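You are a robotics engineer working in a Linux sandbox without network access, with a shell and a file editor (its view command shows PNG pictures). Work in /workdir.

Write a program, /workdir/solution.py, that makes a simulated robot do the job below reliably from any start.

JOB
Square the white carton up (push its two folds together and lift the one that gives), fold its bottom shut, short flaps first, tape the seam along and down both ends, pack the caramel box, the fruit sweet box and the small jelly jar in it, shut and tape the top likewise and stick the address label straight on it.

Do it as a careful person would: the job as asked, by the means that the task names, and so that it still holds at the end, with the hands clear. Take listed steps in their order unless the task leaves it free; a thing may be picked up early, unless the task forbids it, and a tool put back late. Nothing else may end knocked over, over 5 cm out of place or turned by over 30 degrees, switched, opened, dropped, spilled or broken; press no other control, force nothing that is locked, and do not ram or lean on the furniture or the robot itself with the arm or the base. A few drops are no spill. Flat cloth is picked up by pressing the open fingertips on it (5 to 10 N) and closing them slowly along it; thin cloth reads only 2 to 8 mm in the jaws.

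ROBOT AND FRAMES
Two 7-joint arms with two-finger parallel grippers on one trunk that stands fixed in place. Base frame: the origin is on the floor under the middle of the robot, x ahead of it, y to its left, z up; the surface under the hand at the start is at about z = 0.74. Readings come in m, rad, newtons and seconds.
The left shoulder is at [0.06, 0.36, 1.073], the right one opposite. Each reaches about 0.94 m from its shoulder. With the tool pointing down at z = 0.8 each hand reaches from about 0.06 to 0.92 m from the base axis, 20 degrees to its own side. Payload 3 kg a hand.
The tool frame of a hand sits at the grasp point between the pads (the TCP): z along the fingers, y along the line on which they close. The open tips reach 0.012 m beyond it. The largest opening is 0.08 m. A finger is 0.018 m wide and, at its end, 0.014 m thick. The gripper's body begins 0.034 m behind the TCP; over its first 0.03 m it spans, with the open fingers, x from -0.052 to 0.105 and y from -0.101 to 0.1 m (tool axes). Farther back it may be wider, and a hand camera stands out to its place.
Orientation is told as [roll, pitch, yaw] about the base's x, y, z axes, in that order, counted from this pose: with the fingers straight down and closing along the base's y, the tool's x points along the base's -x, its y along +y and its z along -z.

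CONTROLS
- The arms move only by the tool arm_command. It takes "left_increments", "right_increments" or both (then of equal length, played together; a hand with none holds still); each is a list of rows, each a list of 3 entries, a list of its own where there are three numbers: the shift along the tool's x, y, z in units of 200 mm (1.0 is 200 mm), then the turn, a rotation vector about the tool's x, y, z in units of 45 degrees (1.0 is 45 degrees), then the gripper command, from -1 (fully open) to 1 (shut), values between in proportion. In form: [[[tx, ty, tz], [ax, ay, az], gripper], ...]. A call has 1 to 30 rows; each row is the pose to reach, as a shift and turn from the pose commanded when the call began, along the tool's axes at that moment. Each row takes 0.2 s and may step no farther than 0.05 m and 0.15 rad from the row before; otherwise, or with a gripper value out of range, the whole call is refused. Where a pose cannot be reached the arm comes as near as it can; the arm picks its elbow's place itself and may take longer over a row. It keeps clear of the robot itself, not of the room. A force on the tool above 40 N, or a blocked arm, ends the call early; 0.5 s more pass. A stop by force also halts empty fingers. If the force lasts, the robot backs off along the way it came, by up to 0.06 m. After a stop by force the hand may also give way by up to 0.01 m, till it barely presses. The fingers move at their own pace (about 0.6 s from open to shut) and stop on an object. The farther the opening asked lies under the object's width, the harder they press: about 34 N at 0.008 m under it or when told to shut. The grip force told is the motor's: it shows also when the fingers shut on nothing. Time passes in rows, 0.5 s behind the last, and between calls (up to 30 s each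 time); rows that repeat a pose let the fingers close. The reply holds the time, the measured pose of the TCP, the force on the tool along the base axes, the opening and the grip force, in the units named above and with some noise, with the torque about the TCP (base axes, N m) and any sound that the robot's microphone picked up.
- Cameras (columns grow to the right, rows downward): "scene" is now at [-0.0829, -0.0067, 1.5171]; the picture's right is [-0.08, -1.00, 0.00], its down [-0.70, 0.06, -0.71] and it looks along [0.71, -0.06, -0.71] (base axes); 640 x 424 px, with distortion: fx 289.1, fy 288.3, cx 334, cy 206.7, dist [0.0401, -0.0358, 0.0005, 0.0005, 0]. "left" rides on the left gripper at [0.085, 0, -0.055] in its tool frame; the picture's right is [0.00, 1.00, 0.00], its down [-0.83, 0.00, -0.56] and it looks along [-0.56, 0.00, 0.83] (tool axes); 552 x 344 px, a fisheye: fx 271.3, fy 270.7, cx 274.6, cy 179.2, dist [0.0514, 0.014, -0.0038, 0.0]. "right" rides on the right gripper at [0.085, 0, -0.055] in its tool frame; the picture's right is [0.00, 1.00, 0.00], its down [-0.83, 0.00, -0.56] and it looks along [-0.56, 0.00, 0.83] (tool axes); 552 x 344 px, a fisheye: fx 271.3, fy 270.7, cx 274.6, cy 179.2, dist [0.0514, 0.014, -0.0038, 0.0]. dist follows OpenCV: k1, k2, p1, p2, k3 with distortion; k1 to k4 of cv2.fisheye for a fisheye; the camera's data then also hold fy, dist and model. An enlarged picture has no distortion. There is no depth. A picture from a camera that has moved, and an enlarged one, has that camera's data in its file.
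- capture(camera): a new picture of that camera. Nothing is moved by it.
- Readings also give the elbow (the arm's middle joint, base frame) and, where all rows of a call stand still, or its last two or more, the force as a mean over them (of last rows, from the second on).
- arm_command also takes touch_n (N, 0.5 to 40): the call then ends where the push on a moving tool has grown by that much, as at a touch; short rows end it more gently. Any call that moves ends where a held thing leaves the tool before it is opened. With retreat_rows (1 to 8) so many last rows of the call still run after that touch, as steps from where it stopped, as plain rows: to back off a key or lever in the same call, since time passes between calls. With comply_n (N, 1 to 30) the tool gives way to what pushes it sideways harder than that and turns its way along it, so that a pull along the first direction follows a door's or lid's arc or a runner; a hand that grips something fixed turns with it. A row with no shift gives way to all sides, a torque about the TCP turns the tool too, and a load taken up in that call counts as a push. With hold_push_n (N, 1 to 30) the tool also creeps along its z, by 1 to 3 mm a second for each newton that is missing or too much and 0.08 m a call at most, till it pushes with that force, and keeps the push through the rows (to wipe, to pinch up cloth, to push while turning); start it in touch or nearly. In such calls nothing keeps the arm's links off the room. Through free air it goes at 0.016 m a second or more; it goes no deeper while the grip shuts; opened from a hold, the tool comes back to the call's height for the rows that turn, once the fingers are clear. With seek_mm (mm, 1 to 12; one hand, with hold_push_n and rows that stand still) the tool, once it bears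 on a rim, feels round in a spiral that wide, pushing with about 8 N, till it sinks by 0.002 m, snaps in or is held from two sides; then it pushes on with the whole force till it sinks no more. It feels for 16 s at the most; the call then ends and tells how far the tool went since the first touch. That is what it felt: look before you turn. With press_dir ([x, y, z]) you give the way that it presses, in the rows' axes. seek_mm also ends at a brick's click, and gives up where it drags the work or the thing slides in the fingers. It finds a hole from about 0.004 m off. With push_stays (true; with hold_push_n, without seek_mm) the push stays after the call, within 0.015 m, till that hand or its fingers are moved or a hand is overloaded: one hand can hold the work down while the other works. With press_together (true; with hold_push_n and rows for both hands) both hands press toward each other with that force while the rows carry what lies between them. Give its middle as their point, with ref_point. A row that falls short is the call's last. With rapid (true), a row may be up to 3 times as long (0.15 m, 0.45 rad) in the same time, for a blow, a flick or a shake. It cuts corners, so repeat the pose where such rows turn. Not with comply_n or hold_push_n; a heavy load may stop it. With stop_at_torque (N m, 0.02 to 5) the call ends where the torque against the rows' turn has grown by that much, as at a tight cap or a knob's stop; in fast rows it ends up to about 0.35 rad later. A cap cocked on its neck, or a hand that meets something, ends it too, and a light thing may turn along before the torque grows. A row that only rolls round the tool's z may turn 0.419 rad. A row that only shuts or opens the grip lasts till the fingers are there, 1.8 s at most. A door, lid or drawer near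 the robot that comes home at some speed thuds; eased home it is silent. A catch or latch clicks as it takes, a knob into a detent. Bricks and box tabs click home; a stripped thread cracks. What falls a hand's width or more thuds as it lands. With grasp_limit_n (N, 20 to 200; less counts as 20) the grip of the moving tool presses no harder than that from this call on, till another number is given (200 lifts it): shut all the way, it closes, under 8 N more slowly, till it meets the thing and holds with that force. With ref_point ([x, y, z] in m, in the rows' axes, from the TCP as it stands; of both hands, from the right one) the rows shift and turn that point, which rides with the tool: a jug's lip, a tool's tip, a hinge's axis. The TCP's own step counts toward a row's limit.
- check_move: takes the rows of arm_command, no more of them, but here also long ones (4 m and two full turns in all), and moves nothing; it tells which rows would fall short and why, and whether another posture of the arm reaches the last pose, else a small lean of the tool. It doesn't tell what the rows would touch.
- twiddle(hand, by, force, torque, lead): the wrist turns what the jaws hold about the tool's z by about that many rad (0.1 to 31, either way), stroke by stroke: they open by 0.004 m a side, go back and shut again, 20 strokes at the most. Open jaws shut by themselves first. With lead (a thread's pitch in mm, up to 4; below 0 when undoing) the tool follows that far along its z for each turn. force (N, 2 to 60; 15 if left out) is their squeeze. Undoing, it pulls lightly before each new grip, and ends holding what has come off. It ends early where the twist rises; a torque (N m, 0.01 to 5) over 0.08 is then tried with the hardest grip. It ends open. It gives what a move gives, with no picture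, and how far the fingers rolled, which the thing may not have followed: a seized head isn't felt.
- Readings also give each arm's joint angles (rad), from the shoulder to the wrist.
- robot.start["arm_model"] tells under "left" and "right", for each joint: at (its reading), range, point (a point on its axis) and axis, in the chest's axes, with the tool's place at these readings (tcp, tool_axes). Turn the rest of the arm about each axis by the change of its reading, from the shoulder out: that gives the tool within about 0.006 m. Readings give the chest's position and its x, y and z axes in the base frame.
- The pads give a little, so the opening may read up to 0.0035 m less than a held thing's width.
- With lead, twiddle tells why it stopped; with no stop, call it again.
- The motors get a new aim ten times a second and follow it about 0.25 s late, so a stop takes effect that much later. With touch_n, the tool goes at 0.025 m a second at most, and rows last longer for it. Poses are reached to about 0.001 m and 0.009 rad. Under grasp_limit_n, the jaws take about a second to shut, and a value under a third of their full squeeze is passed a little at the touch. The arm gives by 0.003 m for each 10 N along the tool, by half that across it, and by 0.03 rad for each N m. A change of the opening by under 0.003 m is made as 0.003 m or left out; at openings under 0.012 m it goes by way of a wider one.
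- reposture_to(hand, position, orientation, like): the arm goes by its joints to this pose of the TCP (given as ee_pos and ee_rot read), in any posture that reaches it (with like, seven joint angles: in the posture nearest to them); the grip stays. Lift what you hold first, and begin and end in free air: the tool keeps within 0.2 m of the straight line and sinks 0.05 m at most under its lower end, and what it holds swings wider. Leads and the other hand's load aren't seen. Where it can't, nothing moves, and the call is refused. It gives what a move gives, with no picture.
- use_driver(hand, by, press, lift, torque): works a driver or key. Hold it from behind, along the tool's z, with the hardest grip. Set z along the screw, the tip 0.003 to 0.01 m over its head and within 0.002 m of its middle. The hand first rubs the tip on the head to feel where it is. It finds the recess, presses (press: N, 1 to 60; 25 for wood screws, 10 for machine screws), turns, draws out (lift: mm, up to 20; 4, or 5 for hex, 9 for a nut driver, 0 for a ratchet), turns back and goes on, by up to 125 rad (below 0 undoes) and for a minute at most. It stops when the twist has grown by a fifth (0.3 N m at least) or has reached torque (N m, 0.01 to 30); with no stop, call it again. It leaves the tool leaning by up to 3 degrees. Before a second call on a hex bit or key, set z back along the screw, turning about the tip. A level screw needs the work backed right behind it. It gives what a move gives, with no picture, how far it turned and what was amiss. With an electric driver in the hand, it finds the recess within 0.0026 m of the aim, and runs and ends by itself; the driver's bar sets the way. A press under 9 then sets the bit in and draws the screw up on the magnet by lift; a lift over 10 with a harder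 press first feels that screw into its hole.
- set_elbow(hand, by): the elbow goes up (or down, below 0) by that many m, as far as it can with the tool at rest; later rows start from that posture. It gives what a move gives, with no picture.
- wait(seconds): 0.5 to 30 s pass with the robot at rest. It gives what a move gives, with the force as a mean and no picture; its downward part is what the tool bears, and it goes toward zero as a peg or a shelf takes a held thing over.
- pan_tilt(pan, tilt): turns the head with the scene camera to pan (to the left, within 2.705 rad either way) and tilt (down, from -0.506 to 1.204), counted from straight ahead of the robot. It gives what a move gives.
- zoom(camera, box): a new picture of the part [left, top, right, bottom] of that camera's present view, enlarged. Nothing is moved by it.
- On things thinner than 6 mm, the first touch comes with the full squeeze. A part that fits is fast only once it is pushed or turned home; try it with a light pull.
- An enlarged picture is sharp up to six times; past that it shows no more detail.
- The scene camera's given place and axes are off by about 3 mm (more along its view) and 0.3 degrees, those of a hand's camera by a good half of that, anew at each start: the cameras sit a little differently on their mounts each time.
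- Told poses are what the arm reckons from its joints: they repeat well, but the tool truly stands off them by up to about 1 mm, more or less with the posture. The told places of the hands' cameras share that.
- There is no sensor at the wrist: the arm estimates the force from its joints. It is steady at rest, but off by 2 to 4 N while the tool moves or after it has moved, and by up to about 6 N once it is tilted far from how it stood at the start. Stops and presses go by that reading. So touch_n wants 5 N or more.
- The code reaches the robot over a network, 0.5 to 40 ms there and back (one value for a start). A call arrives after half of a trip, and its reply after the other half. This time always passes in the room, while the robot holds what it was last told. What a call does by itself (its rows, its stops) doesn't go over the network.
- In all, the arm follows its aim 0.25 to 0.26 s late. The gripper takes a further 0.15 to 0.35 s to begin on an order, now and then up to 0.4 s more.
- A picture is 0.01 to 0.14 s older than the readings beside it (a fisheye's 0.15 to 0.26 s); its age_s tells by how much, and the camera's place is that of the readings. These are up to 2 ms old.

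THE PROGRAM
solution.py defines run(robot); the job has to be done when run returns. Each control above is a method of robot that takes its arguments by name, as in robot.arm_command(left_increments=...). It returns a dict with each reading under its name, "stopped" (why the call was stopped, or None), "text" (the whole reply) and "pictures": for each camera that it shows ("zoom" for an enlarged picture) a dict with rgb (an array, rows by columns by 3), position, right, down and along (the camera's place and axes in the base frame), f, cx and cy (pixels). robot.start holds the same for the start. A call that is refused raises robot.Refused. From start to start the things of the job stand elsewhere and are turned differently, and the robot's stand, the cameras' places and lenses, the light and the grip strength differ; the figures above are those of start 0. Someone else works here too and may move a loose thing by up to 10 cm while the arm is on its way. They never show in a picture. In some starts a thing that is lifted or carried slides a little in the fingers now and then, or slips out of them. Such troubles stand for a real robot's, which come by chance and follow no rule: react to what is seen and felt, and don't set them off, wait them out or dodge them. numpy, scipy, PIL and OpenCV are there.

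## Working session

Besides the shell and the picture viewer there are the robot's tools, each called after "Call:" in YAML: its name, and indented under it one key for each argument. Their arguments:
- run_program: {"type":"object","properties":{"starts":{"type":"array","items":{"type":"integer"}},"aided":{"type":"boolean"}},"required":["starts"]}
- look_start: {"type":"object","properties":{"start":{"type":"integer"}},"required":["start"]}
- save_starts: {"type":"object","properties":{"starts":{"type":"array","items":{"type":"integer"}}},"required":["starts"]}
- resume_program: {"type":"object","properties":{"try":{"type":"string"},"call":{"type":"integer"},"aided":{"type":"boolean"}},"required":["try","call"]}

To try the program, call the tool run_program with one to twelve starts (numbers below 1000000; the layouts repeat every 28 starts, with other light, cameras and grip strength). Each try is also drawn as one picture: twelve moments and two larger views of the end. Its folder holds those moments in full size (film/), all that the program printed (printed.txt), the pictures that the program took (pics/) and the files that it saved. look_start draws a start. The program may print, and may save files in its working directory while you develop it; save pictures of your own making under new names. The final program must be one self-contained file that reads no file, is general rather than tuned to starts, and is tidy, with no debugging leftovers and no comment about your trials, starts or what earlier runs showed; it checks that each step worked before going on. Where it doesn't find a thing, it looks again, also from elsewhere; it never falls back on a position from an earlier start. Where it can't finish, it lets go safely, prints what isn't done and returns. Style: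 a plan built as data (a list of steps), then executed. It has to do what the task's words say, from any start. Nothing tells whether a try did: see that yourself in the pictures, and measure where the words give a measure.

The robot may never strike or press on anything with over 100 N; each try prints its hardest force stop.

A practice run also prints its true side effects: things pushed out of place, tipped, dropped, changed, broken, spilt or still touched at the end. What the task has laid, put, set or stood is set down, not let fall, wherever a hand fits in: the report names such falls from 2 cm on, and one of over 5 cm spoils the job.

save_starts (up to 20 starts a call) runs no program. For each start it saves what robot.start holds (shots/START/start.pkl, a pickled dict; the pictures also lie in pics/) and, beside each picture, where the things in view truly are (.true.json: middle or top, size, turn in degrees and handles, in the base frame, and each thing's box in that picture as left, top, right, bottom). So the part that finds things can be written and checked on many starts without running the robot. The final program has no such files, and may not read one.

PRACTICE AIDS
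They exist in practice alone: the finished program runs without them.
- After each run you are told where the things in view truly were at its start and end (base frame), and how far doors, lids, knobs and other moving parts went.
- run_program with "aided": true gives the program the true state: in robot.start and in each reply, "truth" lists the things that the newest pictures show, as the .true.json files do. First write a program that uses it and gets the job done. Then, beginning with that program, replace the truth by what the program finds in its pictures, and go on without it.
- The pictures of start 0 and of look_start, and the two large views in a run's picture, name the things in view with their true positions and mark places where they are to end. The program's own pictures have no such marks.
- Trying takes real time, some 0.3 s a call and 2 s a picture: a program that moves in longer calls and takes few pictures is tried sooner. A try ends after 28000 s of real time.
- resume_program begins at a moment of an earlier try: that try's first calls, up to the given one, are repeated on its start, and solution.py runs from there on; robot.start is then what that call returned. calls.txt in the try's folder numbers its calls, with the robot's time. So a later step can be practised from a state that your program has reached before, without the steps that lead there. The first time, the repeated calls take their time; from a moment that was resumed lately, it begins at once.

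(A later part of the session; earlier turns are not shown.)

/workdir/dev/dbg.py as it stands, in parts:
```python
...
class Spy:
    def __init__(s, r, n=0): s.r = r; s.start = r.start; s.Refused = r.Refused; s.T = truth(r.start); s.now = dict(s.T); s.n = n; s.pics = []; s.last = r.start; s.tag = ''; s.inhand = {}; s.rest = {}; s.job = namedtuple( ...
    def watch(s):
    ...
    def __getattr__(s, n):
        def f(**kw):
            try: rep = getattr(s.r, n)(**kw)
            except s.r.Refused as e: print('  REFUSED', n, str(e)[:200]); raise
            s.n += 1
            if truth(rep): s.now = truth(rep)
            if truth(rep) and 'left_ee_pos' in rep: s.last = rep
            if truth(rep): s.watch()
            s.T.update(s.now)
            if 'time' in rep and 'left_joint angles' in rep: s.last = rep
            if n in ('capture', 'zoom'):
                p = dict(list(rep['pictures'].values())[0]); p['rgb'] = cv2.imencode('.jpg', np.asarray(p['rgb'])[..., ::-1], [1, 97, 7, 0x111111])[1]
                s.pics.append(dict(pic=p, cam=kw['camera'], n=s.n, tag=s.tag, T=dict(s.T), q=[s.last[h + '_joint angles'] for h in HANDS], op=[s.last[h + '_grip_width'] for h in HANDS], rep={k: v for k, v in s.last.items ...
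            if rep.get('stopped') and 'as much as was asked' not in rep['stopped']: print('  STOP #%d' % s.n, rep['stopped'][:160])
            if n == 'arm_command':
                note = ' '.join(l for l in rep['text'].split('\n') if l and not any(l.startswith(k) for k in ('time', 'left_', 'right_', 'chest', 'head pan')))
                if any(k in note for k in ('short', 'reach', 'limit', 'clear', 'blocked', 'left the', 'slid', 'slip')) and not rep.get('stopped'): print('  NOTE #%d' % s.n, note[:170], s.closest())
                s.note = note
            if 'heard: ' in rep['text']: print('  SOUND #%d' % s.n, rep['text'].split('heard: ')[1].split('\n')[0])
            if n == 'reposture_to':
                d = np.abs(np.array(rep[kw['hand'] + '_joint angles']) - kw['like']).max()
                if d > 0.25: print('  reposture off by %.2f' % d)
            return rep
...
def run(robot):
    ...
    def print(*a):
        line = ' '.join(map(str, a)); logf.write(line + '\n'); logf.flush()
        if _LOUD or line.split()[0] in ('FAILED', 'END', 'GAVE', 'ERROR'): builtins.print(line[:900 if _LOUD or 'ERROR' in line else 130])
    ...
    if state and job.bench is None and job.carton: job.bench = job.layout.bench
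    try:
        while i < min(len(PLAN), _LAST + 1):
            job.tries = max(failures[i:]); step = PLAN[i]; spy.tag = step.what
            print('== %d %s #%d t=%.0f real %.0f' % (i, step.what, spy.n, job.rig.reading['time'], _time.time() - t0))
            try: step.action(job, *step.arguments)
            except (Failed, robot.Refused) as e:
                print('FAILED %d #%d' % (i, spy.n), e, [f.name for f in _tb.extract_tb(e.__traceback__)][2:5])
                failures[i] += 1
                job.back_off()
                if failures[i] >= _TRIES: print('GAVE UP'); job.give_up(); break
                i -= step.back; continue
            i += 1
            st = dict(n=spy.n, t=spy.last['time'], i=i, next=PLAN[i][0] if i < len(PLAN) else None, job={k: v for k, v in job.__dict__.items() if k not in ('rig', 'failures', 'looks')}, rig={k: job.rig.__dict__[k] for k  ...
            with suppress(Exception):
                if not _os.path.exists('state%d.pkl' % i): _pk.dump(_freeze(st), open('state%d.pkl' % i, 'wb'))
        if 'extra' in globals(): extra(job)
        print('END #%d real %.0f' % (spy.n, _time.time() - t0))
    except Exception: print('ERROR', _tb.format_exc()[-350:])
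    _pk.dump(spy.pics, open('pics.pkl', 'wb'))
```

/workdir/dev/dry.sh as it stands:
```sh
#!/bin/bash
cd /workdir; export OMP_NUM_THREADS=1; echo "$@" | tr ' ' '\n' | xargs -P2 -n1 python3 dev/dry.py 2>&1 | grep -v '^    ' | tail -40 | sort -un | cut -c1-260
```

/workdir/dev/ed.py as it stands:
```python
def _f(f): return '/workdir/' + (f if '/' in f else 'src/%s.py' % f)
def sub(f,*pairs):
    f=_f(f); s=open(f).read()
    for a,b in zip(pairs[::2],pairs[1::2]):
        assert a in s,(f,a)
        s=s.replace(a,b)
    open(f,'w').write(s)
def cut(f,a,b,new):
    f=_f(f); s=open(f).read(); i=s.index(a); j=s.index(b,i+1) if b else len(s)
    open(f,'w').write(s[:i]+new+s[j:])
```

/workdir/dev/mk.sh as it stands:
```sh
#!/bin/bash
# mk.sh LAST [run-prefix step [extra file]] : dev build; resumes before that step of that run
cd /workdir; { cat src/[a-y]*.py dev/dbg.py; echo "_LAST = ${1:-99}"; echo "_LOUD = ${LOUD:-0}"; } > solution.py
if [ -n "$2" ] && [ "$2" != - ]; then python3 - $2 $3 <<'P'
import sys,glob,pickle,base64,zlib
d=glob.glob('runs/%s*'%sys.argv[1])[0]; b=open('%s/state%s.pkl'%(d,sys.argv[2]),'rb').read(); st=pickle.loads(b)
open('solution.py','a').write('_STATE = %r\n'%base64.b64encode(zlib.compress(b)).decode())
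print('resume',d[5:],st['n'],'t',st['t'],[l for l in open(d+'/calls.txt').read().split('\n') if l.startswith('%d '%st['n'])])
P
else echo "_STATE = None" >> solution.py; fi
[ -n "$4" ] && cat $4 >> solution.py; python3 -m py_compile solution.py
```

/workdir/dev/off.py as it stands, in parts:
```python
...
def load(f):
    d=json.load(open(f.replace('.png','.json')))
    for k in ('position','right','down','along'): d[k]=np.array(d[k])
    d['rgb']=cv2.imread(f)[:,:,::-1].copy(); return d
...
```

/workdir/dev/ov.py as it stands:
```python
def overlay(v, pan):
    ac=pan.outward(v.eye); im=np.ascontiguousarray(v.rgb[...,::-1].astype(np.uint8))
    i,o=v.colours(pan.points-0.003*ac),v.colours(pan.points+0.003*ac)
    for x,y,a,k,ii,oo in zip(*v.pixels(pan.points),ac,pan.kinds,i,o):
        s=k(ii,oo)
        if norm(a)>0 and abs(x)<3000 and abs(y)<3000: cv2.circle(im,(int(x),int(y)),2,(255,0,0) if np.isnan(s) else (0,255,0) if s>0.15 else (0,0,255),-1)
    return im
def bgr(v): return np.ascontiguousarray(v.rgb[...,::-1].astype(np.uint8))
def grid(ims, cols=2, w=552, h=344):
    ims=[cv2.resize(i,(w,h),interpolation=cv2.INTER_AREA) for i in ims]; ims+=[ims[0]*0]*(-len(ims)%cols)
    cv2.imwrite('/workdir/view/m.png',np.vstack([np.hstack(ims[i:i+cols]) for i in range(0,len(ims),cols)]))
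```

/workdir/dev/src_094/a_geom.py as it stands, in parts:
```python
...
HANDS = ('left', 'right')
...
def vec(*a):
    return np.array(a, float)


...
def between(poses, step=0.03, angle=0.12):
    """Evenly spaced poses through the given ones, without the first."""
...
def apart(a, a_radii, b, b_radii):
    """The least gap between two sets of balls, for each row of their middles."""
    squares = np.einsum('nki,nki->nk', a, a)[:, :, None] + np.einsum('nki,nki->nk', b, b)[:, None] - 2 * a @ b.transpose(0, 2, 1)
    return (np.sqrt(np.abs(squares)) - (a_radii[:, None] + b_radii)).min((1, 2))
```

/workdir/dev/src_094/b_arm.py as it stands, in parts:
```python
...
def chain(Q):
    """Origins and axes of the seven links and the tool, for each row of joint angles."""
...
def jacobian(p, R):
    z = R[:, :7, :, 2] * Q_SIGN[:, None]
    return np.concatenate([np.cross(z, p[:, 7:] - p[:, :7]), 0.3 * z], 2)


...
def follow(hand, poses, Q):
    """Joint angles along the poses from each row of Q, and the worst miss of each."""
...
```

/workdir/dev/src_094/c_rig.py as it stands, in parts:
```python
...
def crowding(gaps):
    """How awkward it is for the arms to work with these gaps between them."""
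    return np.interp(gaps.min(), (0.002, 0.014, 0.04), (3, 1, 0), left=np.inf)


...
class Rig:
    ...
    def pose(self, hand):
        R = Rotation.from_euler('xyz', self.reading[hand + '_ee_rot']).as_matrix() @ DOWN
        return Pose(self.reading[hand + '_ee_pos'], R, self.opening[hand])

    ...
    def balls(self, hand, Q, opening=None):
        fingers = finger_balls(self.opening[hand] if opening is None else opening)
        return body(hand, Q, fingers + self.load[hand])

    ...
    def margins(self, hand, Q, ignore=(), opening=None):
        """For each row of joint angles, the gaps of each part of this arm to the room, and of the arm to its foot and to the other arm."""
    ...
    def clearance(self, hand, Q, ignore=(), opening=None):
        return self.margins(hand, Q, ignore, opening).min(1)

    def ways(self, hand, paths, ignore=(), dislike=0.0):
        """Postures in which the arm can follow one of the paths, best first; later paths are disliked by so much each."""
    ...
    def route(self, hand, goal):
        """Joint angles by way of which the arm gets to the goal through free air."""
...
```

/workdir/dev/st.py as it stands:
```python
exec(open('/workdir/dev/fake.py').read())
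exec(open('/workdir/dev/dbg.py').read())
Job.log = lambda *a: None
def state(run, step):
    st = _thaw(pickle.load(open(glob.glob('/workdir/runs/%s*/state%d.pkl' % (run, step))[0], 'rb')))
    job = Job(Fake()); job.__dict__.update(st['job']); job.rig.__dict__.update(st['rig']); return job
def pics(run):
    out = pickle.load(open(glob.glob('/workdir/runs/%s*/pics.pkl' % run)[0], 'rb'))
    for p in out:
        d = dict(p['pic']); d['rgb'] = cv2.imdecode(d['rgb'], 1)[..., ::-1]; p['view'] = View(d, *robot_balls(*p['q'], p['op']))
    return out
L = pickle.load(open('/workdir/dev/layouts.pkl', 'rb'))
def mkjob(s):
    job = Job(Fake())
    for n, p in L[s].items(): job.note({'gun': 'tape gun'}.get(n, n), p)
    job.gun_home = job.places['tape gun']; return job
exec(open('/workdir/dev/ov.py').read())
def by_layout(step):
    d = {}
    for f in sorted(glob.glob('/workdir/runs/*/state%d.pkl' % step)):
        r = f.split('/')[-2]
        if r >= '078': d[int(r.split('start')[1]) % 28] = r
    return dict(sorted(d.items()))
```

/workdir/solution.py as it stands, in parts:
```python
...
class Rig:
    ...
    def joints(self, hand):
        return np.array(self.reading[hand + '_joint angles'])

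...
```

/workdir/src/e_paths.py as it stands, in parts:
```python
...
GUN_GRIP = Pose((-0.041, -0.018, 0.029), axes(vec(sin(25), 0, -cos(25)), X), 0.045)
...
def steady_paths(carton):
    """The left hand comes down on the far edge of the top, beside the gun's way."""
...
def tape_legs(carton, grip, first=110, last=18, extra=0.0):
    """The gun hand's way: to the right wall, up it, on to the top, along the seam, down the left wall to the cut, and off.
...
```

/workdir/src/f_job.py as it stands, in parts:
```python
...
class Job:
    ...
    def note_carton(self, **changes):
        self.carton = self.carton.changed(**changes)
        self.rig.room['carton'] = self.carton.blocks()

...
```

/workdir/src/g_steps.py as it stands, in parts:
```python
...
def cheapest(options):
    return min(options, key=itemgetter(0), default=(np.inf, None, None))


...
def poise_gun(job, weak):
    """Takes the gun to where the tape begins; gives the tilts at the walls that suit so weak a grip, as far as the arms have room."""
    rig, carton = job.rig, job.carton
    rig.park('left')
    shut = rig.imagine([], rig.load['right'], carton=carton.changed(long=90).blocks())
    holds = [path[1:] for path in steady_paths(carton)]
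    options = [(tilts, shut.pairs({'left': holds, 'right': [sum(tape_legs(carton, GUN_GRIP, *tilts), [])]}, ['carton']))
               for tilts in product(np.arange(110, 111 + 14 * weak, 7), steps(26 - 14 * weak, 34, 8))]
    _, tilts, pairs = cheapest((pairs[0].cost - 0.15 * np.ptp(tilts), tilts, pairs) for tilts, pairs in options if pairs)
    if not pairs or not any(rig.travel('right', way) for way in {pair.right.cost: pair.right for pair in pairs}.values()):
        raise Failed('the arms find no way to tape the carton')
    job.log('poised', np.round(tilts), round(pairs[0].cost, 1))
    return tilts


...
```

```bash
cd /workdir && export OMP_NUM_THREADS=1; sed -n '/^def solve/,$p' src/b_arm.py; cat > /tmp/a.py <<'E'
exec(open('/workdir/dev/st.py').read())
for run,first in (('099_start101',110),('101_start101',124)):
    job=state('098_start101',22); rig,carton=job.rig,job.carton
    p=[p for p in pics(run) if p['n']==435][0]
    for h,q in zip(HANDS,p['q']): rig.reading[h+'_joint angles']=q
    job.note_carton(long=90,skew=1.5); carton=job.carton
    legs=tape_legs(carton,GUN_GRIP,first,12,0.009)
    T,m=follow('right',between(sum(legs[:3],[]),0.005),np.array(p['q'][1])[None]); q=T[0,-1]
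    T2,m2=follow('right',between([legs[2][-1]]+sum(legs[3:],[])),q[None])
    print(np.round(p['q'][1],2),q.round(2),T2[0,-1].round(2),m,m2)
    theirs=rig.balls('right',T2[0,::2]); rig.reading['right_joint angles']=q
    W=rig.ways('left',steady_paths(carton),['carton'])
    print(sorted({(round(float(apart(*theirs,*rig.balls('left',w.track[-1:],w.opening)).min()),3),w.index,round(float(w.cost),1)) for w in W})[::-1][:6])
E
python3 /tmp/a.py; sed -n '440,450p' runs/101_start101/calls.txt; tail -5 runs/101_start101/log.txt | cut -c1-150
```

```text
def solve(hand, pose, Q, rounds=6):
    """From each row of Q, the nearest joint angles that reach the pose, and by how much they miss."""
    f = FLIP[hand]
    goal_p, goal_R = pose.p * f, pose.R * np.outer(f, f)
    for i in range(rounds + 1):
        p, R = chain(Q)
        twist = Rotation.from_matrix(goal_R @ R[:, 7].transpose(0, 2, 1)).as_rotvec()
        error = np.hstack([goal_p - p[:, 7], 0.3 * twist])
        if i == rounds or norm(error).max() < 2e-4:
            return Q, norm(error)
        Jt = jacobian(p, R)
        for _ in range(2):
            dq = (Jt @ np.linalg.solve(Jt.transpose(0, 2, 1) @ Jt + 1e-4 * np.eye(6), error[..., None]))[..., 0]
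            stuck = ((Q <= Q_LOW) & (dq < 0)) | ((Q >= Q_HIGH) & (dq > 0))
            if not stuck.any():
                break
            Jt = Jt * ~stuck[..., None]
        Q = np.clip(Q + dq / np.maximum(1, np.abs(dq).max(1, keepdims=True) / 0.5), Q_LOW, Q_HIGH)


def follow(hand, poses, Q):
    """Joint angles along the poses from each row of Q, and the worst miss of each."""
    track, worst = [], np.zeros(len(Q))
    for pose in poses:
        Q, miss = solve(hand, pose, Q, 4)
        track.append(Q)
        worst = np.maximum(worst, miss)
    return np.stack(track, 1), worst


def stances(hand, pose, seeds):
    """Closely spaced joint angles that all put the tool at this pose."""
    Q, miss = solve(hand, pose, seeds, 25)
    found = np.zeros((0, 7))
    for _ in range(12):
        known = len(found)
        for q in Q[miss < 5e-4]:
            if (norm(found - q) > 0.14).all():
                found = np.vstack([found, q])
        if len(found) == known:
            break
        idle = 0.18 * np.linalg.svd(jacobian(*chain(found[known:])))[0][..., 6]
        Q, miss = solve(hand, pose, np.clip(np.vstack([found[known:] + idle, found[known:] - idle]), Q_LOW, Q_HIGH))
    return found


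def body(hand, Q, extra=()):
    """Middles and radii of the balls that cover arm and hand, and of more that ride on the tool."""
    p, R = chain(Q)
    on_tool = np.vstack([HAND_BALLS, *extra])
    balls = np.vstack([ARM_BALLS, np.insert(on_tool, 0, 7, axis=1)])
    link = balls[:, 0].astype(int)
    return (p[:, link] + np.einsum('nkij,kj->nki', R[:, link], balls[:, 1:4])) * FLIP[hand], balls[:, 4]


def finger_balls(opening):
    return [(0, s * (opening / 2 + y), z, r) for s in (-1, 1) for y, z, r in ((0.007, 0.002, 0.011), (0.013, -0.02, 0.014))]


[-0.77  1.44  1.36  1.55 -1.37  0.2   0.31] [-0.65  1.3   1.29  1.63 -2.05  0.17  1.17] [ 0.05  1.08  1.2   1.75 -2.46  1.09  1.29] [0.0002] [0.0001]
[(0.02, 1, 1.2), (0.02, 1, 1.0), (0.02, 1, 0.8), (0.02, 1, 0.7), (0.02, 1, 0.4), (0.019, 1, 0.8)]
[-0.78  1.63  1.48  1.49 -1.11  0.3   0.09] [-0.6   1.17  1.18  1.59 -2.08  0.06  1.33] [ 0.09  1.    1.12  1.74 -2.41  1.04  1.34] [0.0002] [0.0002]
[(0.02, 1, 1.2), (0.02, 1, 1.0), (0.02, 1, 0.8), (0.02, 1, 0.7), (0.02, 1, 0.4), (0.019, 1, 0.8)]
440 972.3 s arm_command
441 978.8 s arm_command
442 980.0 s arm_command
443 981.1 s arm_command
444 985.0 s arm_command
445 986.1 s arm_command
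446 989.4 s arm_command
447 991.0 s reposture_to
448 992.5 s reposture_to
449 993.8 s reposture_to
450 995.5 s reposture_to
#444 rolled [36. 13.] 0.1 rol [36. -0. 13.] w=22.0 G=21 M=0.06 off [ 2. -1. -2.] F [-1. 2. 24.] [ 1. -2. -3.] lt=95 rt=95 th=88.3 c=[0.683 0.063 0.795
FAILED 22 #445 the left hand finds no hold ['change_hold']
  SOUND #447 snap
GAVE UP
END #463 real 163
```

```bash
cd /workdir && export OMP_NUM_THREADS=1; python3 - <<'E'
exec(open('/workdir/dev/ed.py').read())
sub('dev/dbg.py',"                failures[i] += 1\n","                print('  joints', [job.rig.joints(h).round(3).tolist() for h in HANDS])\n                failures[i] += 1\n")
sub('dev/dbg.py',"            if 'time' in rep and 'left_joint angles' in rep: s.last = rep\n","            if 'time' in rep and 'left_joint angles' in rep: s.last = rep; s.trace[s.n] = {k: v for k, v in rep.items() if k.startswith(('left_', 'right_', 'time'))}\n","s.pics = [];","s.pics = []; s.trace = {};","    _pk.dump(spy.pics, open('pics.pkl', 'wb'))","    _pk.dump(spy.pics, open('pics.pkl', 'wb')); _pk.dump(spy.trace, open('trace.pkl', 'wb'))")
E
dev/mk.sh 24 098_start101 22; echo "_TRIES = 1" >> solution.py; head -32 src/b_arm.py
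```

```text
resume 098_start101 421 t 936.9 ['421 936.9 s arm_command']
# ---------------------------------------------------------------- arm model
# The links are those of the right arm; the left arm is its mirror image.

LINKS = [(0, 0, 0), (0, 0, -1), (0, 0.316, 1), (0.0825, 0, 1), (-0.0825, 0.384, -1), (0, 0, 1), (0.088, 0, 1)]
Q_LOW = vec(-2.862, -1.728, -2.862, 0.47, -2.862, -0.576, -3.648)
Q_HIGH = vec(2.862, 1.728, 2.862, 3.037, 2.862, 3.124, 2.077)
Q_SIGN = vec(1, 1, 1, -1, 1, -1, 1)
Q_ZERO = vec(0, 0, 0, 0, 0, np.pi, 0)
Q_EASY = vec(0.2, 0.3, 0.1, 1.9, 0.0, 1.1, -0.3)
SHOULDER = vec(0.06, -0.36, 1.0732)
FLIP = {'left': vec(1, -1, 1), 'right': vec(1, 1, 1)}

# Balls that cover the arm: link, middle in its frame, radius.
ARM_BALLS = [(0, 0, 0, -0.25, 0.1), (0, 0, 0, -0.13, 0.075), (0, 0, -0.06, 0, 0.085), (0, 0, 0.06, 0, 0.085),
             (2, 0, 0, -0.2, 0.065), (2, 0, 0, -0.1, 0.06), (2, 0.08, 0.06, 0, 0.06), (3, 0, 0, 0.06, 0.06),
             (3, 0, 0, 0, 0.06), (3, -0.08, 0.08, 0, 0.06), (4, 0, 0, -0.22, 0.06), (4, 0, 0.045, -0.17, 0.05),
             (4, 0, 0.08, -0.11, 0.035), (4, 0, 0.09, -0.06, 0.035), (4, 0, 0.07, 0, 0.056), (5, 0, 0, 0, 0.052),
             (5, 0.045, 0.02, 0, 0.055), (5, 0.088, 0.035, 0, 0.048), (5, 0.088, -0.01, 0, 0.05),
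             (6, 0, 0, 0.075, 0.046), (6, 0.04, 0.04, 0.08, 0.03)]
HAND_BALLS = np.array(
    [(x, y, z, 0.016) for y in np.linspace(-0.086, 0.086, 7)
     for x, z in ((-0.008, -0.05), (0.008, -0.05), (-0.016, -0.085), (0.016, -0.085))]
    + [(0.085, 0, -0.057, 0.021), (0.055, 0, -0.08, 0.012), (-0.04, 0, -0.055, 0.015), (-0.04, 0, -0.075, 0.015)])
FOOT = 4        # the first balls stand on the trunk
WRIST = 14      # the first ball of the wrist
FLANGE = 17     # the first ball that stays with the tool in any posture


def chain(Q):
    """Origins and axes of the seven links and the tool, for each row of joint angles."""
    n = len(Q)
    p, R = np.tile(SHOULDER, (n, 1)), np.tile(np.eye(3), (n, 1, 1))
```

Call:
resume_program:
  try: "098_start101"
  call: 421
  aided: true

```text
start 101: the program ran to its end; ended at 982 s after 26 calls; force stops 0; side effects: none; picture: runs/102_start101/film.png
truly, at the start (base frame, m): white carton middle [0.686, -0.137, 0.742], turned -103.0 degrees; caramel box middle [0.67, 0.121, 0.757], turned 141.0 degrees; white carton inside top [0.64, -0.127, 0.828], turned -103.0 degrees; fruit sweet box middle [0.848, 0.104, 0.755], turned -26.0 degrees; small jelly jar middle [0.922, 0.194, 0.769], turned -104.0 degrees; address label middle [0.652, -0.645, 0.815], turned -93.0 degrees; white carton back bottom flap middle [0.554, -0.282, 0.752], turned to 0.0 degrees (shut 90.0, open 0.0); white carton right bottom flap middle [0.551, -0.317, 0.745], turned to -0.0 degrees (shut 90.0, open 0.0); white carton back wall middle [0.648, -0.303, 0.752], turned to 178.0 degrees (shut 90.0, open 0.0); white carton front bottom flap middle [0.592, -0.116, 0.742], turned to 0.0 degrees (shut 90.0, open 0.0);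 white carton left bottom flap middle [0.603, -0.083, 0.749], turned to 0.0 degrees (shut 90.0, open 0.0); white carton back top flap middle [0.742, -0.324, 0.752], turned to 0.0 degrees (shut 90.0, open 0.0); white carton left wall middle [0.693, -0.103, 0.749], turned to 2.0 degrees (shut 90.0, open 0.0); white carton front top flap middle [0.78, -0.159, 0.742], turned to 0.0 degrees (shut 90.0, open 0.0)
truly, at the end (base frame, m): white carton middle [0.752, 0.115, 0.795], turned -55.0 degrees; caramel box middle [0.729, 0.061, 0.764], turned -145.0 degrees; address label middle [0.652, -0.645, 0.815], turned -93.0 degrees
truly, parts that move: white carton back bottom flap turns from 90 (shut) to 0 (open) degrees: 0 at the start, 0 to 0 on the way, 0 at the end; white carton right bottom flap turns from 90 (shut) to 0 (open) degrees: -0 at the start, -0 to 89.9 on the way, 89.9 at the end; white carton back wall turns from 90 (shut) to 0 (open) degrees: 178 at the start, 91.7 to 178 on the way, 91.7 at the end; white carton front bottom flap turns from 90 (shut) to 0 (open) degrees: 0 at the start, 0 to 0 on the way, 0 at the end; white carton left bottom flap turns from 90 (shut) to 0 (open) degrees: 0 at the start, 0 to 0 on the way, 0 at the end; white carton back top flap turns from 90 (shut) to 0 (open) degrees: 0 at the start, 0 to 41.3 on the way, 41.3 at the end; white carton left wall turns from 90 (shut) to 0 (open) degrees: 2 at the start, 2 to 88.3 on the way, 88.3 at the end; white carton front top flap turns from 90 (shut) to 0 (open) degrees: 0 at the start, 0 to 42.6 on the way, 42.6 at the end
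FAILED 22 #430 the right arm was stopped on its way ['poise_gun', '<genexpr>', 'travel']
GAVE UP
END #447 real 67
```

```bash
cd /workdir && cut -c1-170 runs/102_start101/log.txt
```

```text
== 22 tape the top #422 t=938 real 0
#425 sight [0.682 0.057] [-55.1 1.5 0. -0.8 -4.1 -2.8] 0.94 ERR -0,-6/-0.4 bt=41 ft=43 lt=95 rt=95 th=88.3 c=[0.682 0.063 0.795] yaw=-54.8 tilt=0.0
  !SLIP #430 red tape gun [ 36. -17.  19.] [ 171. -222.  107.] 68.0 1
  STOP #430 stopped (right hand): the held thing left the tool; the commanded pose is now the measured one
  SOUND #430 thud
FAILED 22 #430 the right arm was stopped on its way ['poise_gun', '<genexpr>', 'travel']
  joints [[-0.23, -0.918, -0.257, 2.611, -0.208, 1.436, -0.363], [-0.841, 1.501, 1.494, 1.567, -1.052, 0.387, 0.03]]
  !SLIP #431 red tape gun [ 171. -222.  107.] [-18. -97. 263.] 68.0 0
  find tape gun [ 0.927 -0.269 68.336] 0.75 0.88 ERR 4,6/0.3
  find tape gun [ 0.92  -0.278 67.702] 0.88 0.75 ERR -3,-3/-0.3
  find tape gun [ 0.919 -0.276 64.602] 0.88 0.63 ERR -4,-1/-3.4
GAVE UP
END #447 real 67
```

Call:
resume_program:
  try: "098_start101"
  call: 421
  aided: true

```text
start 101: the program ran to its end; ended at 1025 s after 41 calls; force stops 0; side effects: none; picture: runs/103_start101/film.png
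truly, at the start (base frame, m): white carton middle [0.686, -0.137, 0.742], turned -103.0 degrees; caramel box middle [0.67, 0.121, 0.757], turned 141.0 degrees; white carton inside top [0.64, -0.127, 0.828], turned -103.0 degrees; fruit sweet box middle [0.848, 0.104, 0.755], turned -26.0 degrees; small jelly jar middle [0.922, 0.194, 0.769], turned -104.0 degrees; address label middle [0.652, -0.645, 0.815], turned -93.0 degrees; white carton back bottom flap middle [0.554, -0.282, 0.752], turned to 0.0 degrees (shut 90.0, open 0.0); white carton right bottom flap middle [0.551, -0.317, 0.745], turned to -0.0 degrees (shut 90.0, open 0.0); white carton back wall middle [0.648, -0.303, 0.752], turned to 178.0 degrees (shut 90.0, open 0.0); white carton front bottom flap middle [0.592, -0.116, 0.742], turned to 0.0 degrees (shut 90.0, open 0.0); white carton left bottom flap middle [0.603, -0.083, 0.749], turned to 0.0 degrees (shut 90.0, open 0.0); white carton back top flap middle [0.742, -0.324, 0.752], turned to 0.0 degrees (shut 90.0, open 0.0); white carton left wall middle [0.693, -0.103, 0.749], turned to 2.0 degrees (shut 90.0, open 0.0); white carton front top flap middle [0.78, -0.159, 0.742], turned to 0.0 degrees (shut 90.0, open 0.0)
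truly, at the end (base frame, m): white carton middle [0.752, 0.115, 0.795], turned -55.0 degrees; caramel box middle [0.729, 0.062, 0.763], turned -145.0 degrees; small jelly jar middle [0.65, 0.023, 0.774], turned 171.0 degrees; address label middle [0.652, -0.645, 0.815], turned -93.0 degrees
truly, parts that move: white carton back bottom flap turns from 90 (shut) to 0 (open) degrees: 0 at the start, 0 to 0 on the way, 0 at the end; white carton right bottom flap turns from 90 (shut) to 0 (open) degrees: -0 at the start, -0 to 89.9 on the way, 89.8 at the end; white carton back wall turns from 90 (shut) to 0 (open) degrees: 178 at the start, 91.7 to 178 on the way, 91.7 at the end; white carton front bottom flap turns from 90 (shut) to 0 (open) degrees: 0 at the start, 0 to 0 on the way, 0 at the end; white carton left bottom flap turns from 90 (shut) to 0 (open) degrees: 0 at the start, 0 to 0 on the way, 0 at the end; white carton back top flap turns from 90 (shut) to 0 (open) degrees: 0 at the start, 0 to 90.5 on the way, 90.5 at the end; white carton left wall turns from 90 (shut) to 0 (open) degrees: 2 at the start, 2 to 88.3 on the way, 88.3 at the end; white carton front top flap turns from 90 (shut) to 0 (open) degrees: 0 at the start, 0 to 90.4 on the way, 90.4 at the end
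FAILED 22 #444 the left hand finds no hold ['change_hold']
GAVE UP
END #462 real 159
```

```bash
cd /workdir && export OMP_NUM_THREADS=1; for f in $(grep -l "the held thing left" runs/0[7-9]*/log.txt runs/1*/log.txt); do s=${f%/log.txt}; s=${s#*start}; echo $f $(cat runs/*_start$s/log.txt | grep -o " G=[0-9]*" | sort | uniq -c | sort -rn | head -1) $(awk '/^==/{s=$2} /the held thing left/{print s, $2, ($4=="in"?"rows":"swing")}' $f); done; cat runs/08[7-9]*/log.txt runs/09[238]*/log.txt | grep " held " | grep -o " G=[0-9]*" | sort | uniq -c | tr '\n' ' '; cat > /tmp/a.py <<'E'
exec(open('/workdir/dev/st.py').read())
tr=pickle.load(open('runs/103_start101/trace.pkl','rb'))
for n in range(434,446):
    if n in tr: print(n,np.round(tr[n]['left_joint angles'],2),np.round(tr[n]['right_joint angles'],2))
job=state('098_start101',22); rig=job.rig
rig.reading.update(tr[444]); job.note_carton(long=90,skew=1.5); carton=job.carton
legs=tape_legs(carton,GUN_GRIP,124,12,0.009)
T2,m2=follow('right',between([rig.pose('right')]+sum(legs[3:],[])),rig.joints('right')[None]); print(m2,T2[0,-1])
theirs=rig.balls('right',T2[0,::2])
W=rig.ways('left',steady_paths(carton),['carton'])
rated=sorted([(way.cost + crowding(apart(*theirs, *rig.balls('left', way.track[-1:], way.opening))), way) for way in W],key=itemgetter(0))[:24:2]
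for c,w in rated: print(round(c,2),w.index,w.track[0].round(2),rig.clearance('left',w.track[:1]),bool(rig.route('left',w.track[0])))
print(rig.margins('left',rig.joints('left')[None]).round(3))
E
python3 /tmp/a.py
```

```text
runs/078_start34/log.txt 2 G=19 11 #180 swing
runs/078_start42/log.txt 25 G=31 2 #17 rows
runs/078_start45/log.txt 21 G=27 2 #31 swing
runs/087_start40/log.txt 23 G=38 3 #82 rows
runs/087_start55/log.txt 21 G=37 2 #112 swing
runs/087_start59/log.txt 22 G=35 16 #309 rows
runs/088_start55/log.txt 21 G=37 16 #314 swing
runs/088_start63/log.txt 23 G=22 2 #31 rows 2 #42 swing 2 #62 rows
runs/088_start66/log.txt 25 G=36 2 #32 swing
runs/088_start68/log.txt 25 G=37 2 #42 swing 16 #338 rows
runs/089_start71/log.txt 26 G=40 2 #48 swing
runs/089_start77/log.txt 32 G=41 3 #80 swing 22 #491 swing
runs/089_start78/log.txt 21 G=39 17 #334 rows
runs/089_start79/log.txt 22 G=43 2 #33 rows 2 #56 rows 23 #455 rows
runs/089_start81/log.txt 23 G=28 17 #321 rows 17 #336 swing
runs/092_start84/log.txt 43 G=40 23 #450 rows
runs/092_start86/log.txt 24 G=41 16 #331 rows
runs/092_start89/log.txt 41 G=39 17 #332 rows
runs/092_start90/log.txt 22 G=22 2 #30 rows
runs/092_start92/log.txt 22 G=24 11 #184 swing
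runs/092_start94/log.txt 26 G=25 2 #30 rows
runs/093_start77/log.txt 32 G=41 30 #586 rows 30 #600 rows
runs/093_start84/log.txt 43 G=40 2 #19 swing
runs/093_start88/log.txt 33 G=45 16 #325 swing
runs/093_start89/log.txt 41 G=39 2 #29 swing 17 #374 swing
runs/093_start92/log.txt 22 G=24 2 #49 swing 16 #294 rows
runs/093_start98/log.txt 34 G=34 23 #474 swing 22 #570 swing
runs/098_start103/log.txt 11 #170 swing
runs/098_start105/log.txt 20 G=36 17 #344 rows
runs/102_start101/log.txt 139 G=21 22 #430 swing
      2  G=20       9  G=21       3  G=22       7  G=24       3  G=25       2  G=27       9  G=28       6  G=29       1  G=30       4  G=31       7  G=32       5  G=33       7  G=34       5  G=35       8  G=36       6  G=37       5  G=38       8  G=39      17  G=40       5  G=41       5  G=42       4  G=43       2  G=44       4  G=45       1  G=46 436 [ 0.01  0.46  0.37  2.14  0.16  0.28 -0.79] [-0.78  1.63  1.48  1.49 -1.12  0.3   0.1 ]
437 [ 0.    0.48  0.38  2.14  0.16  0.26 -0.8 ] [-0.78  1.63  1.48  1.49 -1.12  0.3   0.1 ]
438 [ 0.    0.48  0.38  2.14  0.16  0.26 -0.8 ] [-0.71  1.53  1.26  1.57 -0.76  0.07 -0.14]
439 [ 0.    0.48  0.38  2.14  0.16  0.26 -0.8 ] [-0.71  1.51  1.25  1.59 -0.75  0.04 -0.11]
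440 [ 0.    0.48  0.38  2.14  0.16  0.26 -0.8 ] [-0.58  1.01  0.99  1.74 -0.72 -0.18  0.11]
441 [ 0.    0.48  0.38  2.14  0.16  0.26 -0.8 ] [-0.55  0.98  0.96  1.76 -0.7  -0.21  0.13]
442 [ 0.    0.48  0.38  2.14  0.16  0.26 -0.8 ] [-0.53  0.96  0.94  1.76 -0.69 -0.22  0.13]
443 [ 0.    0.48  0.38  2.14  0.16  0.26 -0.8 ] [-0.34  0.8   0.78  1.87 -0.53 -0.37  0.18]
444 [-0.01  0.4   0.39  2.15  0.17  0.34 -0.78] [-0.34  0.8   0.78  1.87 -0.53 -0.37  0.18]
445 [-0.01  0.4   0.39  2.15  0.17  0.34 -0.78] [-0.41  0.74  0.87  1.87 -0.53 -0.28  0.22]
[0.1636] [ 1.6884  1.2172 -1.0387  1.1792  2.862  -0.2718 -2.3184]
2.26 3 [-0.16  0.85  0.28  1.44  0.76  1.41  0.87] [0.0267] True
2.27 3 [-0.28  0.89  0.45  1.45  0.63  1.35  0.93] [0.0267] True
2.42 1 [-0.23  0.93  0.61  1.29 -0.01  1.44 -2.25] [0.0272] True
2.71 3 [-0.43  0.96  0.66  1.46  0.46  1.29  1.01] [0.0267] True
3.08 1 [-0.16  0.89  0.49  1.29  0.08  1.44 -2.3 ] [0.0272] True
3.23 3 [-0.52  1.02  0.8   1.47  0.33  1.25  1.08] [0.0267] True
3.4 3 [ 2.8  -0.91 -2.61  1.45  0.57  1.33  0.96] [0.0267] True
3.5 3 [ 2.72 -0.95 -2.5   1.46  0.48  1.29  1.  ] [0.0267] True
3.65 1 [ 2.67 -1.15 -2.1   1.28 -0.42  1.49 -2.04] [0.0272] True
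3.77 1 [ 2.62 -1.27 -1.94  1.27 -0.58  1.55 -1.97] [0.0272] True
inf 3 [ 0.05  0.84 -0.    1.42  0.94  1.51  0.8 ] [0.0267] True
inf 3 [ 0.12  0.84 -0.1   1.41  1.    1.55  0.78] [0.0267] True
[[0.188 0.212 0.212 0.314 0.262 0.33  0.362 0.355 0.316 0.271 0.191 0.189 0.208 0.234 0.188 0.13  0.155 0.086 0.08  0.121 0.11  0.086 0.08  0.121 0.11  0.086 0.08  0.121 0.11  0.086 0.08  0.121 0.11  0.086 0.08  0.121 0.11  0.086 0.08  0.121 0.11
  0.086 0.08  0.121 0.11  0.073 0.102 0.103 0.121 0.039 0.057 0.039 0.057 0.307 0.087]]
```

```bash
cd /workdir && export OMP_NUM_THREADS=1; cat > /tmp/a.py <<'E'
exec(open('/workdir/dev/st.py').read())
tr=pickle.load(open('runs/103_start101/trace.pkl','rb'))
job=state('098_start101',22); rig=job.rig
job.note_carton(long=90,skew=1.5); carton=job.carton; u=carton.u
def sv(q): return np.linalg.svd(jacobian(*chain(q[None]))[0])[1][-1].round(3)
legs=tape_legs(carton,GUN_GRIP,124,12,0.009)
for sh in (0,0.004):
  q=np.array(tr[437]['right_joint angles']); P=[legs[0][0]]
  for i,p in enumerate(sum(legs[:3],[])):
    p=p-u*sh*(i>2)
    T,m=follow('right',between([P[-1],p],0.005),q[None]); q=T[0,-1]; P.append(p); print(i,q.round(2),sv(q))
E
python3 /tmp/a.py
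```

```text
0 [-0.77  1.64  1.49  1.47 -1.1   0.31  0.08] 0.085
1 [-0.74  1.73  1.43  1.46 -1.09  0.26 -0.02] 0.08
2 [-0.74  1.69  1.39  1.51 -1.13  0.2   0.06] 0.074
3 [-0.74  1.69  1.38  1.52 -1.12  0.19  0.09] 0.073
4 [-0.74  1.69  1.38  1.53 -1.13  0.18  0.1 ] 0.072
5 [-0.74  1.6   1.39  1.56 -1.13  0.18  0.18] 0.073
6 [-0.75  1.61  1.4   1.54 -1.13  0.22  0.14] 0.076
7 [-0.67  1.23  1.16  1.59 -1.38  0.02  0.55] 0.04
8 [-0.62  1.16  1.08  1.59 -1.46 -0.05  0.72] 0.029
9 [-0.6   1.13  1.04  1.58 -1.51 -0.07  0.77] 0.024
10 [-0.6   1.18  1.18  1.59 -2.11  0.08  1.33] 0.046
11 [-0.6   1.17  1.18  1.59 -2.08  0.06  1.33] 0.043
0 [-0.77  1.64  1.49  1.47 -1.1   0.31  0.08] 0.085
1 [-0.74  1.73  1.43  1.46 -1.09  0.26 -0.02] 0.08
2 [-0.74  1.69  1.39  1.51 -1.13  0.2   0.06] 0.074
3 [-0.73  1.68  1.37  1.53 -1.13  0.18  0.1 ] 0.072
4 [-0.73  1.68  1.37  1.53 -1.14  0.17  0.11] 0.071
5 [-0.74  1.6   1.38  1.57 -1.14  0.17  0.2 ] 0.072
6 [-0.75  1.6   1.4   1.54 -1.13  0.21  0.15] 0.075
7 [-0.66  1.22  1.15  1.6  -1.39  0.    0.58] 0.038
8 [-0.61  1.13  1.06  1.59 -1.48 -0.06  0.76] 0.026
9 [-0.58  1.11  1.01  1.57 -1.53 -0.09  0.82] 0.02
10 [-0.6   1.18  1.19  1.59 -2.13  0.09  1.35] 0.047
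11 [-0.6   1.18  1.18  1.59 -2.1   0.07  1.34] 0.045
```

```bash
cd /workdir && export OMP_NUM_THREADS=1; python3 - <<'E'
exec(open('/workdir/dev/ed.py').read())
sub('g_steps','''    _, tilts, pairs = cheapest((pairs[0].cost - 0.15 * np.ptp(tilts), tilts, pairs) for tilts, pairs in options if pairs)''',
'''    weights = vec(-0.15 if job.tries % 2 else -0.05, 0.15)
    _, tilts, pairs = cheapest((pairs[0].cost + weights @ tilts, tilts, pairs) for tilts, pairs in options if pairs)''')
E
grep -h -B1 "FAILED" runs/08[7-9]*/log.txt runs/09[238]*/log.txt | grep FAILED | sed -E 's/#[0-9]+ //' | sort | uniq -c | sort -rn | head -50 | cut -c1-150
```

```text
      8 FAILED 2 the left arm was stopped on its way ['shift_goods', 'put', 'approach']
      7 FAILED 24 the tape does not cover the seam and both ends []
      5 FAILED 16 the caramel box is not to be seen ['take', 'reach_for', 'search']
      4 FAILED 31 the right arm finds no way there ['slide_gun', 'slide', 'reach_for']
      4 FAILED 21 the right arm finds no way there ['hoist_gun', 'free_gun', 'slide_gun']
      4 FAILED 16 the caramel box does not stay where it is ['take', 'reach_for']
      4 FAILED 10 the right arm finds no way there ['hoist_gun', 'approach']
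      3 FAILED 26 the right arm finds no way there ['carry_gun', 'put', 'approach']
      3 FAILED 21 there is no room to grip the tape gun ['hoist_gun', 'gun_berth']
      3 FAILED 21 the right arm finds no way there ['hoist_gun', 'slide_gun', 'slide']
      3 FAILED 19 the carton has moved ['close_in', 'confirm']
      3 FAILED 19 the arms find no way there together ['close_in', 'approach_both']
      3 FAILED 14 the carton has moved ['close_in', 'confirm']
      3 FAILED 10 the tape gun cannot be gripped ['take']
      3 FAILED 10 the right arm finds no way there ['hoist_gun', 'slide_gun', 'slide']
      2 FAILED 5 the arms find no way there together ['approach_both']
      2 FAILED 27 the tape gun does not stay where it is ['slide_gun', 'slide', 'reach_for']
      2 FAILED 23 the tape gun has not come down on the table as it should ['lay_gun', 'put']
      2 FAILED 22 the right arm was stopped on its way ['poise_gun', '<genexpr>', 'travel']
      2 FAILED 2 the caramel box does not stay where it is ['shift_goods', 'take', 'reach_for']
      2 FAILED 17 the left arm was stopped on its way ['approach', 'travel', 'swing']
      2 FAILED 16 the left arm was stopped on its way ['approach', 'travel', 'swing']
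      2 FAILED 11 the right arm was stopped on its way ['poise_gun', '<genexpr>', 'travel']
      1 FAILED 9 the carton has moved ['close_in', 'confirm']
      1 FAILED 8 the carton has moved ['close_in', 'confirm']
      1 FAILED 8 an arm cannot follow its path ['move_both', '_play2', 'play']
      1 FAILED 4 an arm cannot follow its path ['slide', 'drag', 'press']
      1 FAILED 4 an arm cannot follow its path ['slide', 'drag', 'lower']
      1 FAILED 30 the tape gun has not come down on the table as it should ['lay_gun', 'put']
      1 FAILED 3 the right arm was stopped on its way ['carry_gun', 'put', 'approach']
      1 FAILED 27 the tape gun is not to be seen ['slide_gun', 'slide', 'reach_for']
      1 FAILED 24 the right arm finds no way there ['approach']
      1 FAILED 23 the right arm was stopped on its way ['lay_gun', 'put', 'approach']
      1 FAILED 12 the tape gun has not come down on the table as it should ['lay_gun', 'put']
      1 FAILED 11 the tape gun is caught ['roll']
      1 FAILED 11 the carton has moved ['confirm']
```

```bash
cd /workdir && export OMP_NUM_THREADS=1; dev/mk.sh 99; dev/dry.sh 116 117
```

```text
116 (choose wh 90s) J C [124 12] 2.4 [110 12] 2.1 #469 158rad 70deg 129s
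117 (choose wh 53s) C F [110 22] 1.9 [110 22] 1.6 #506 163rad 72deg 83s
```

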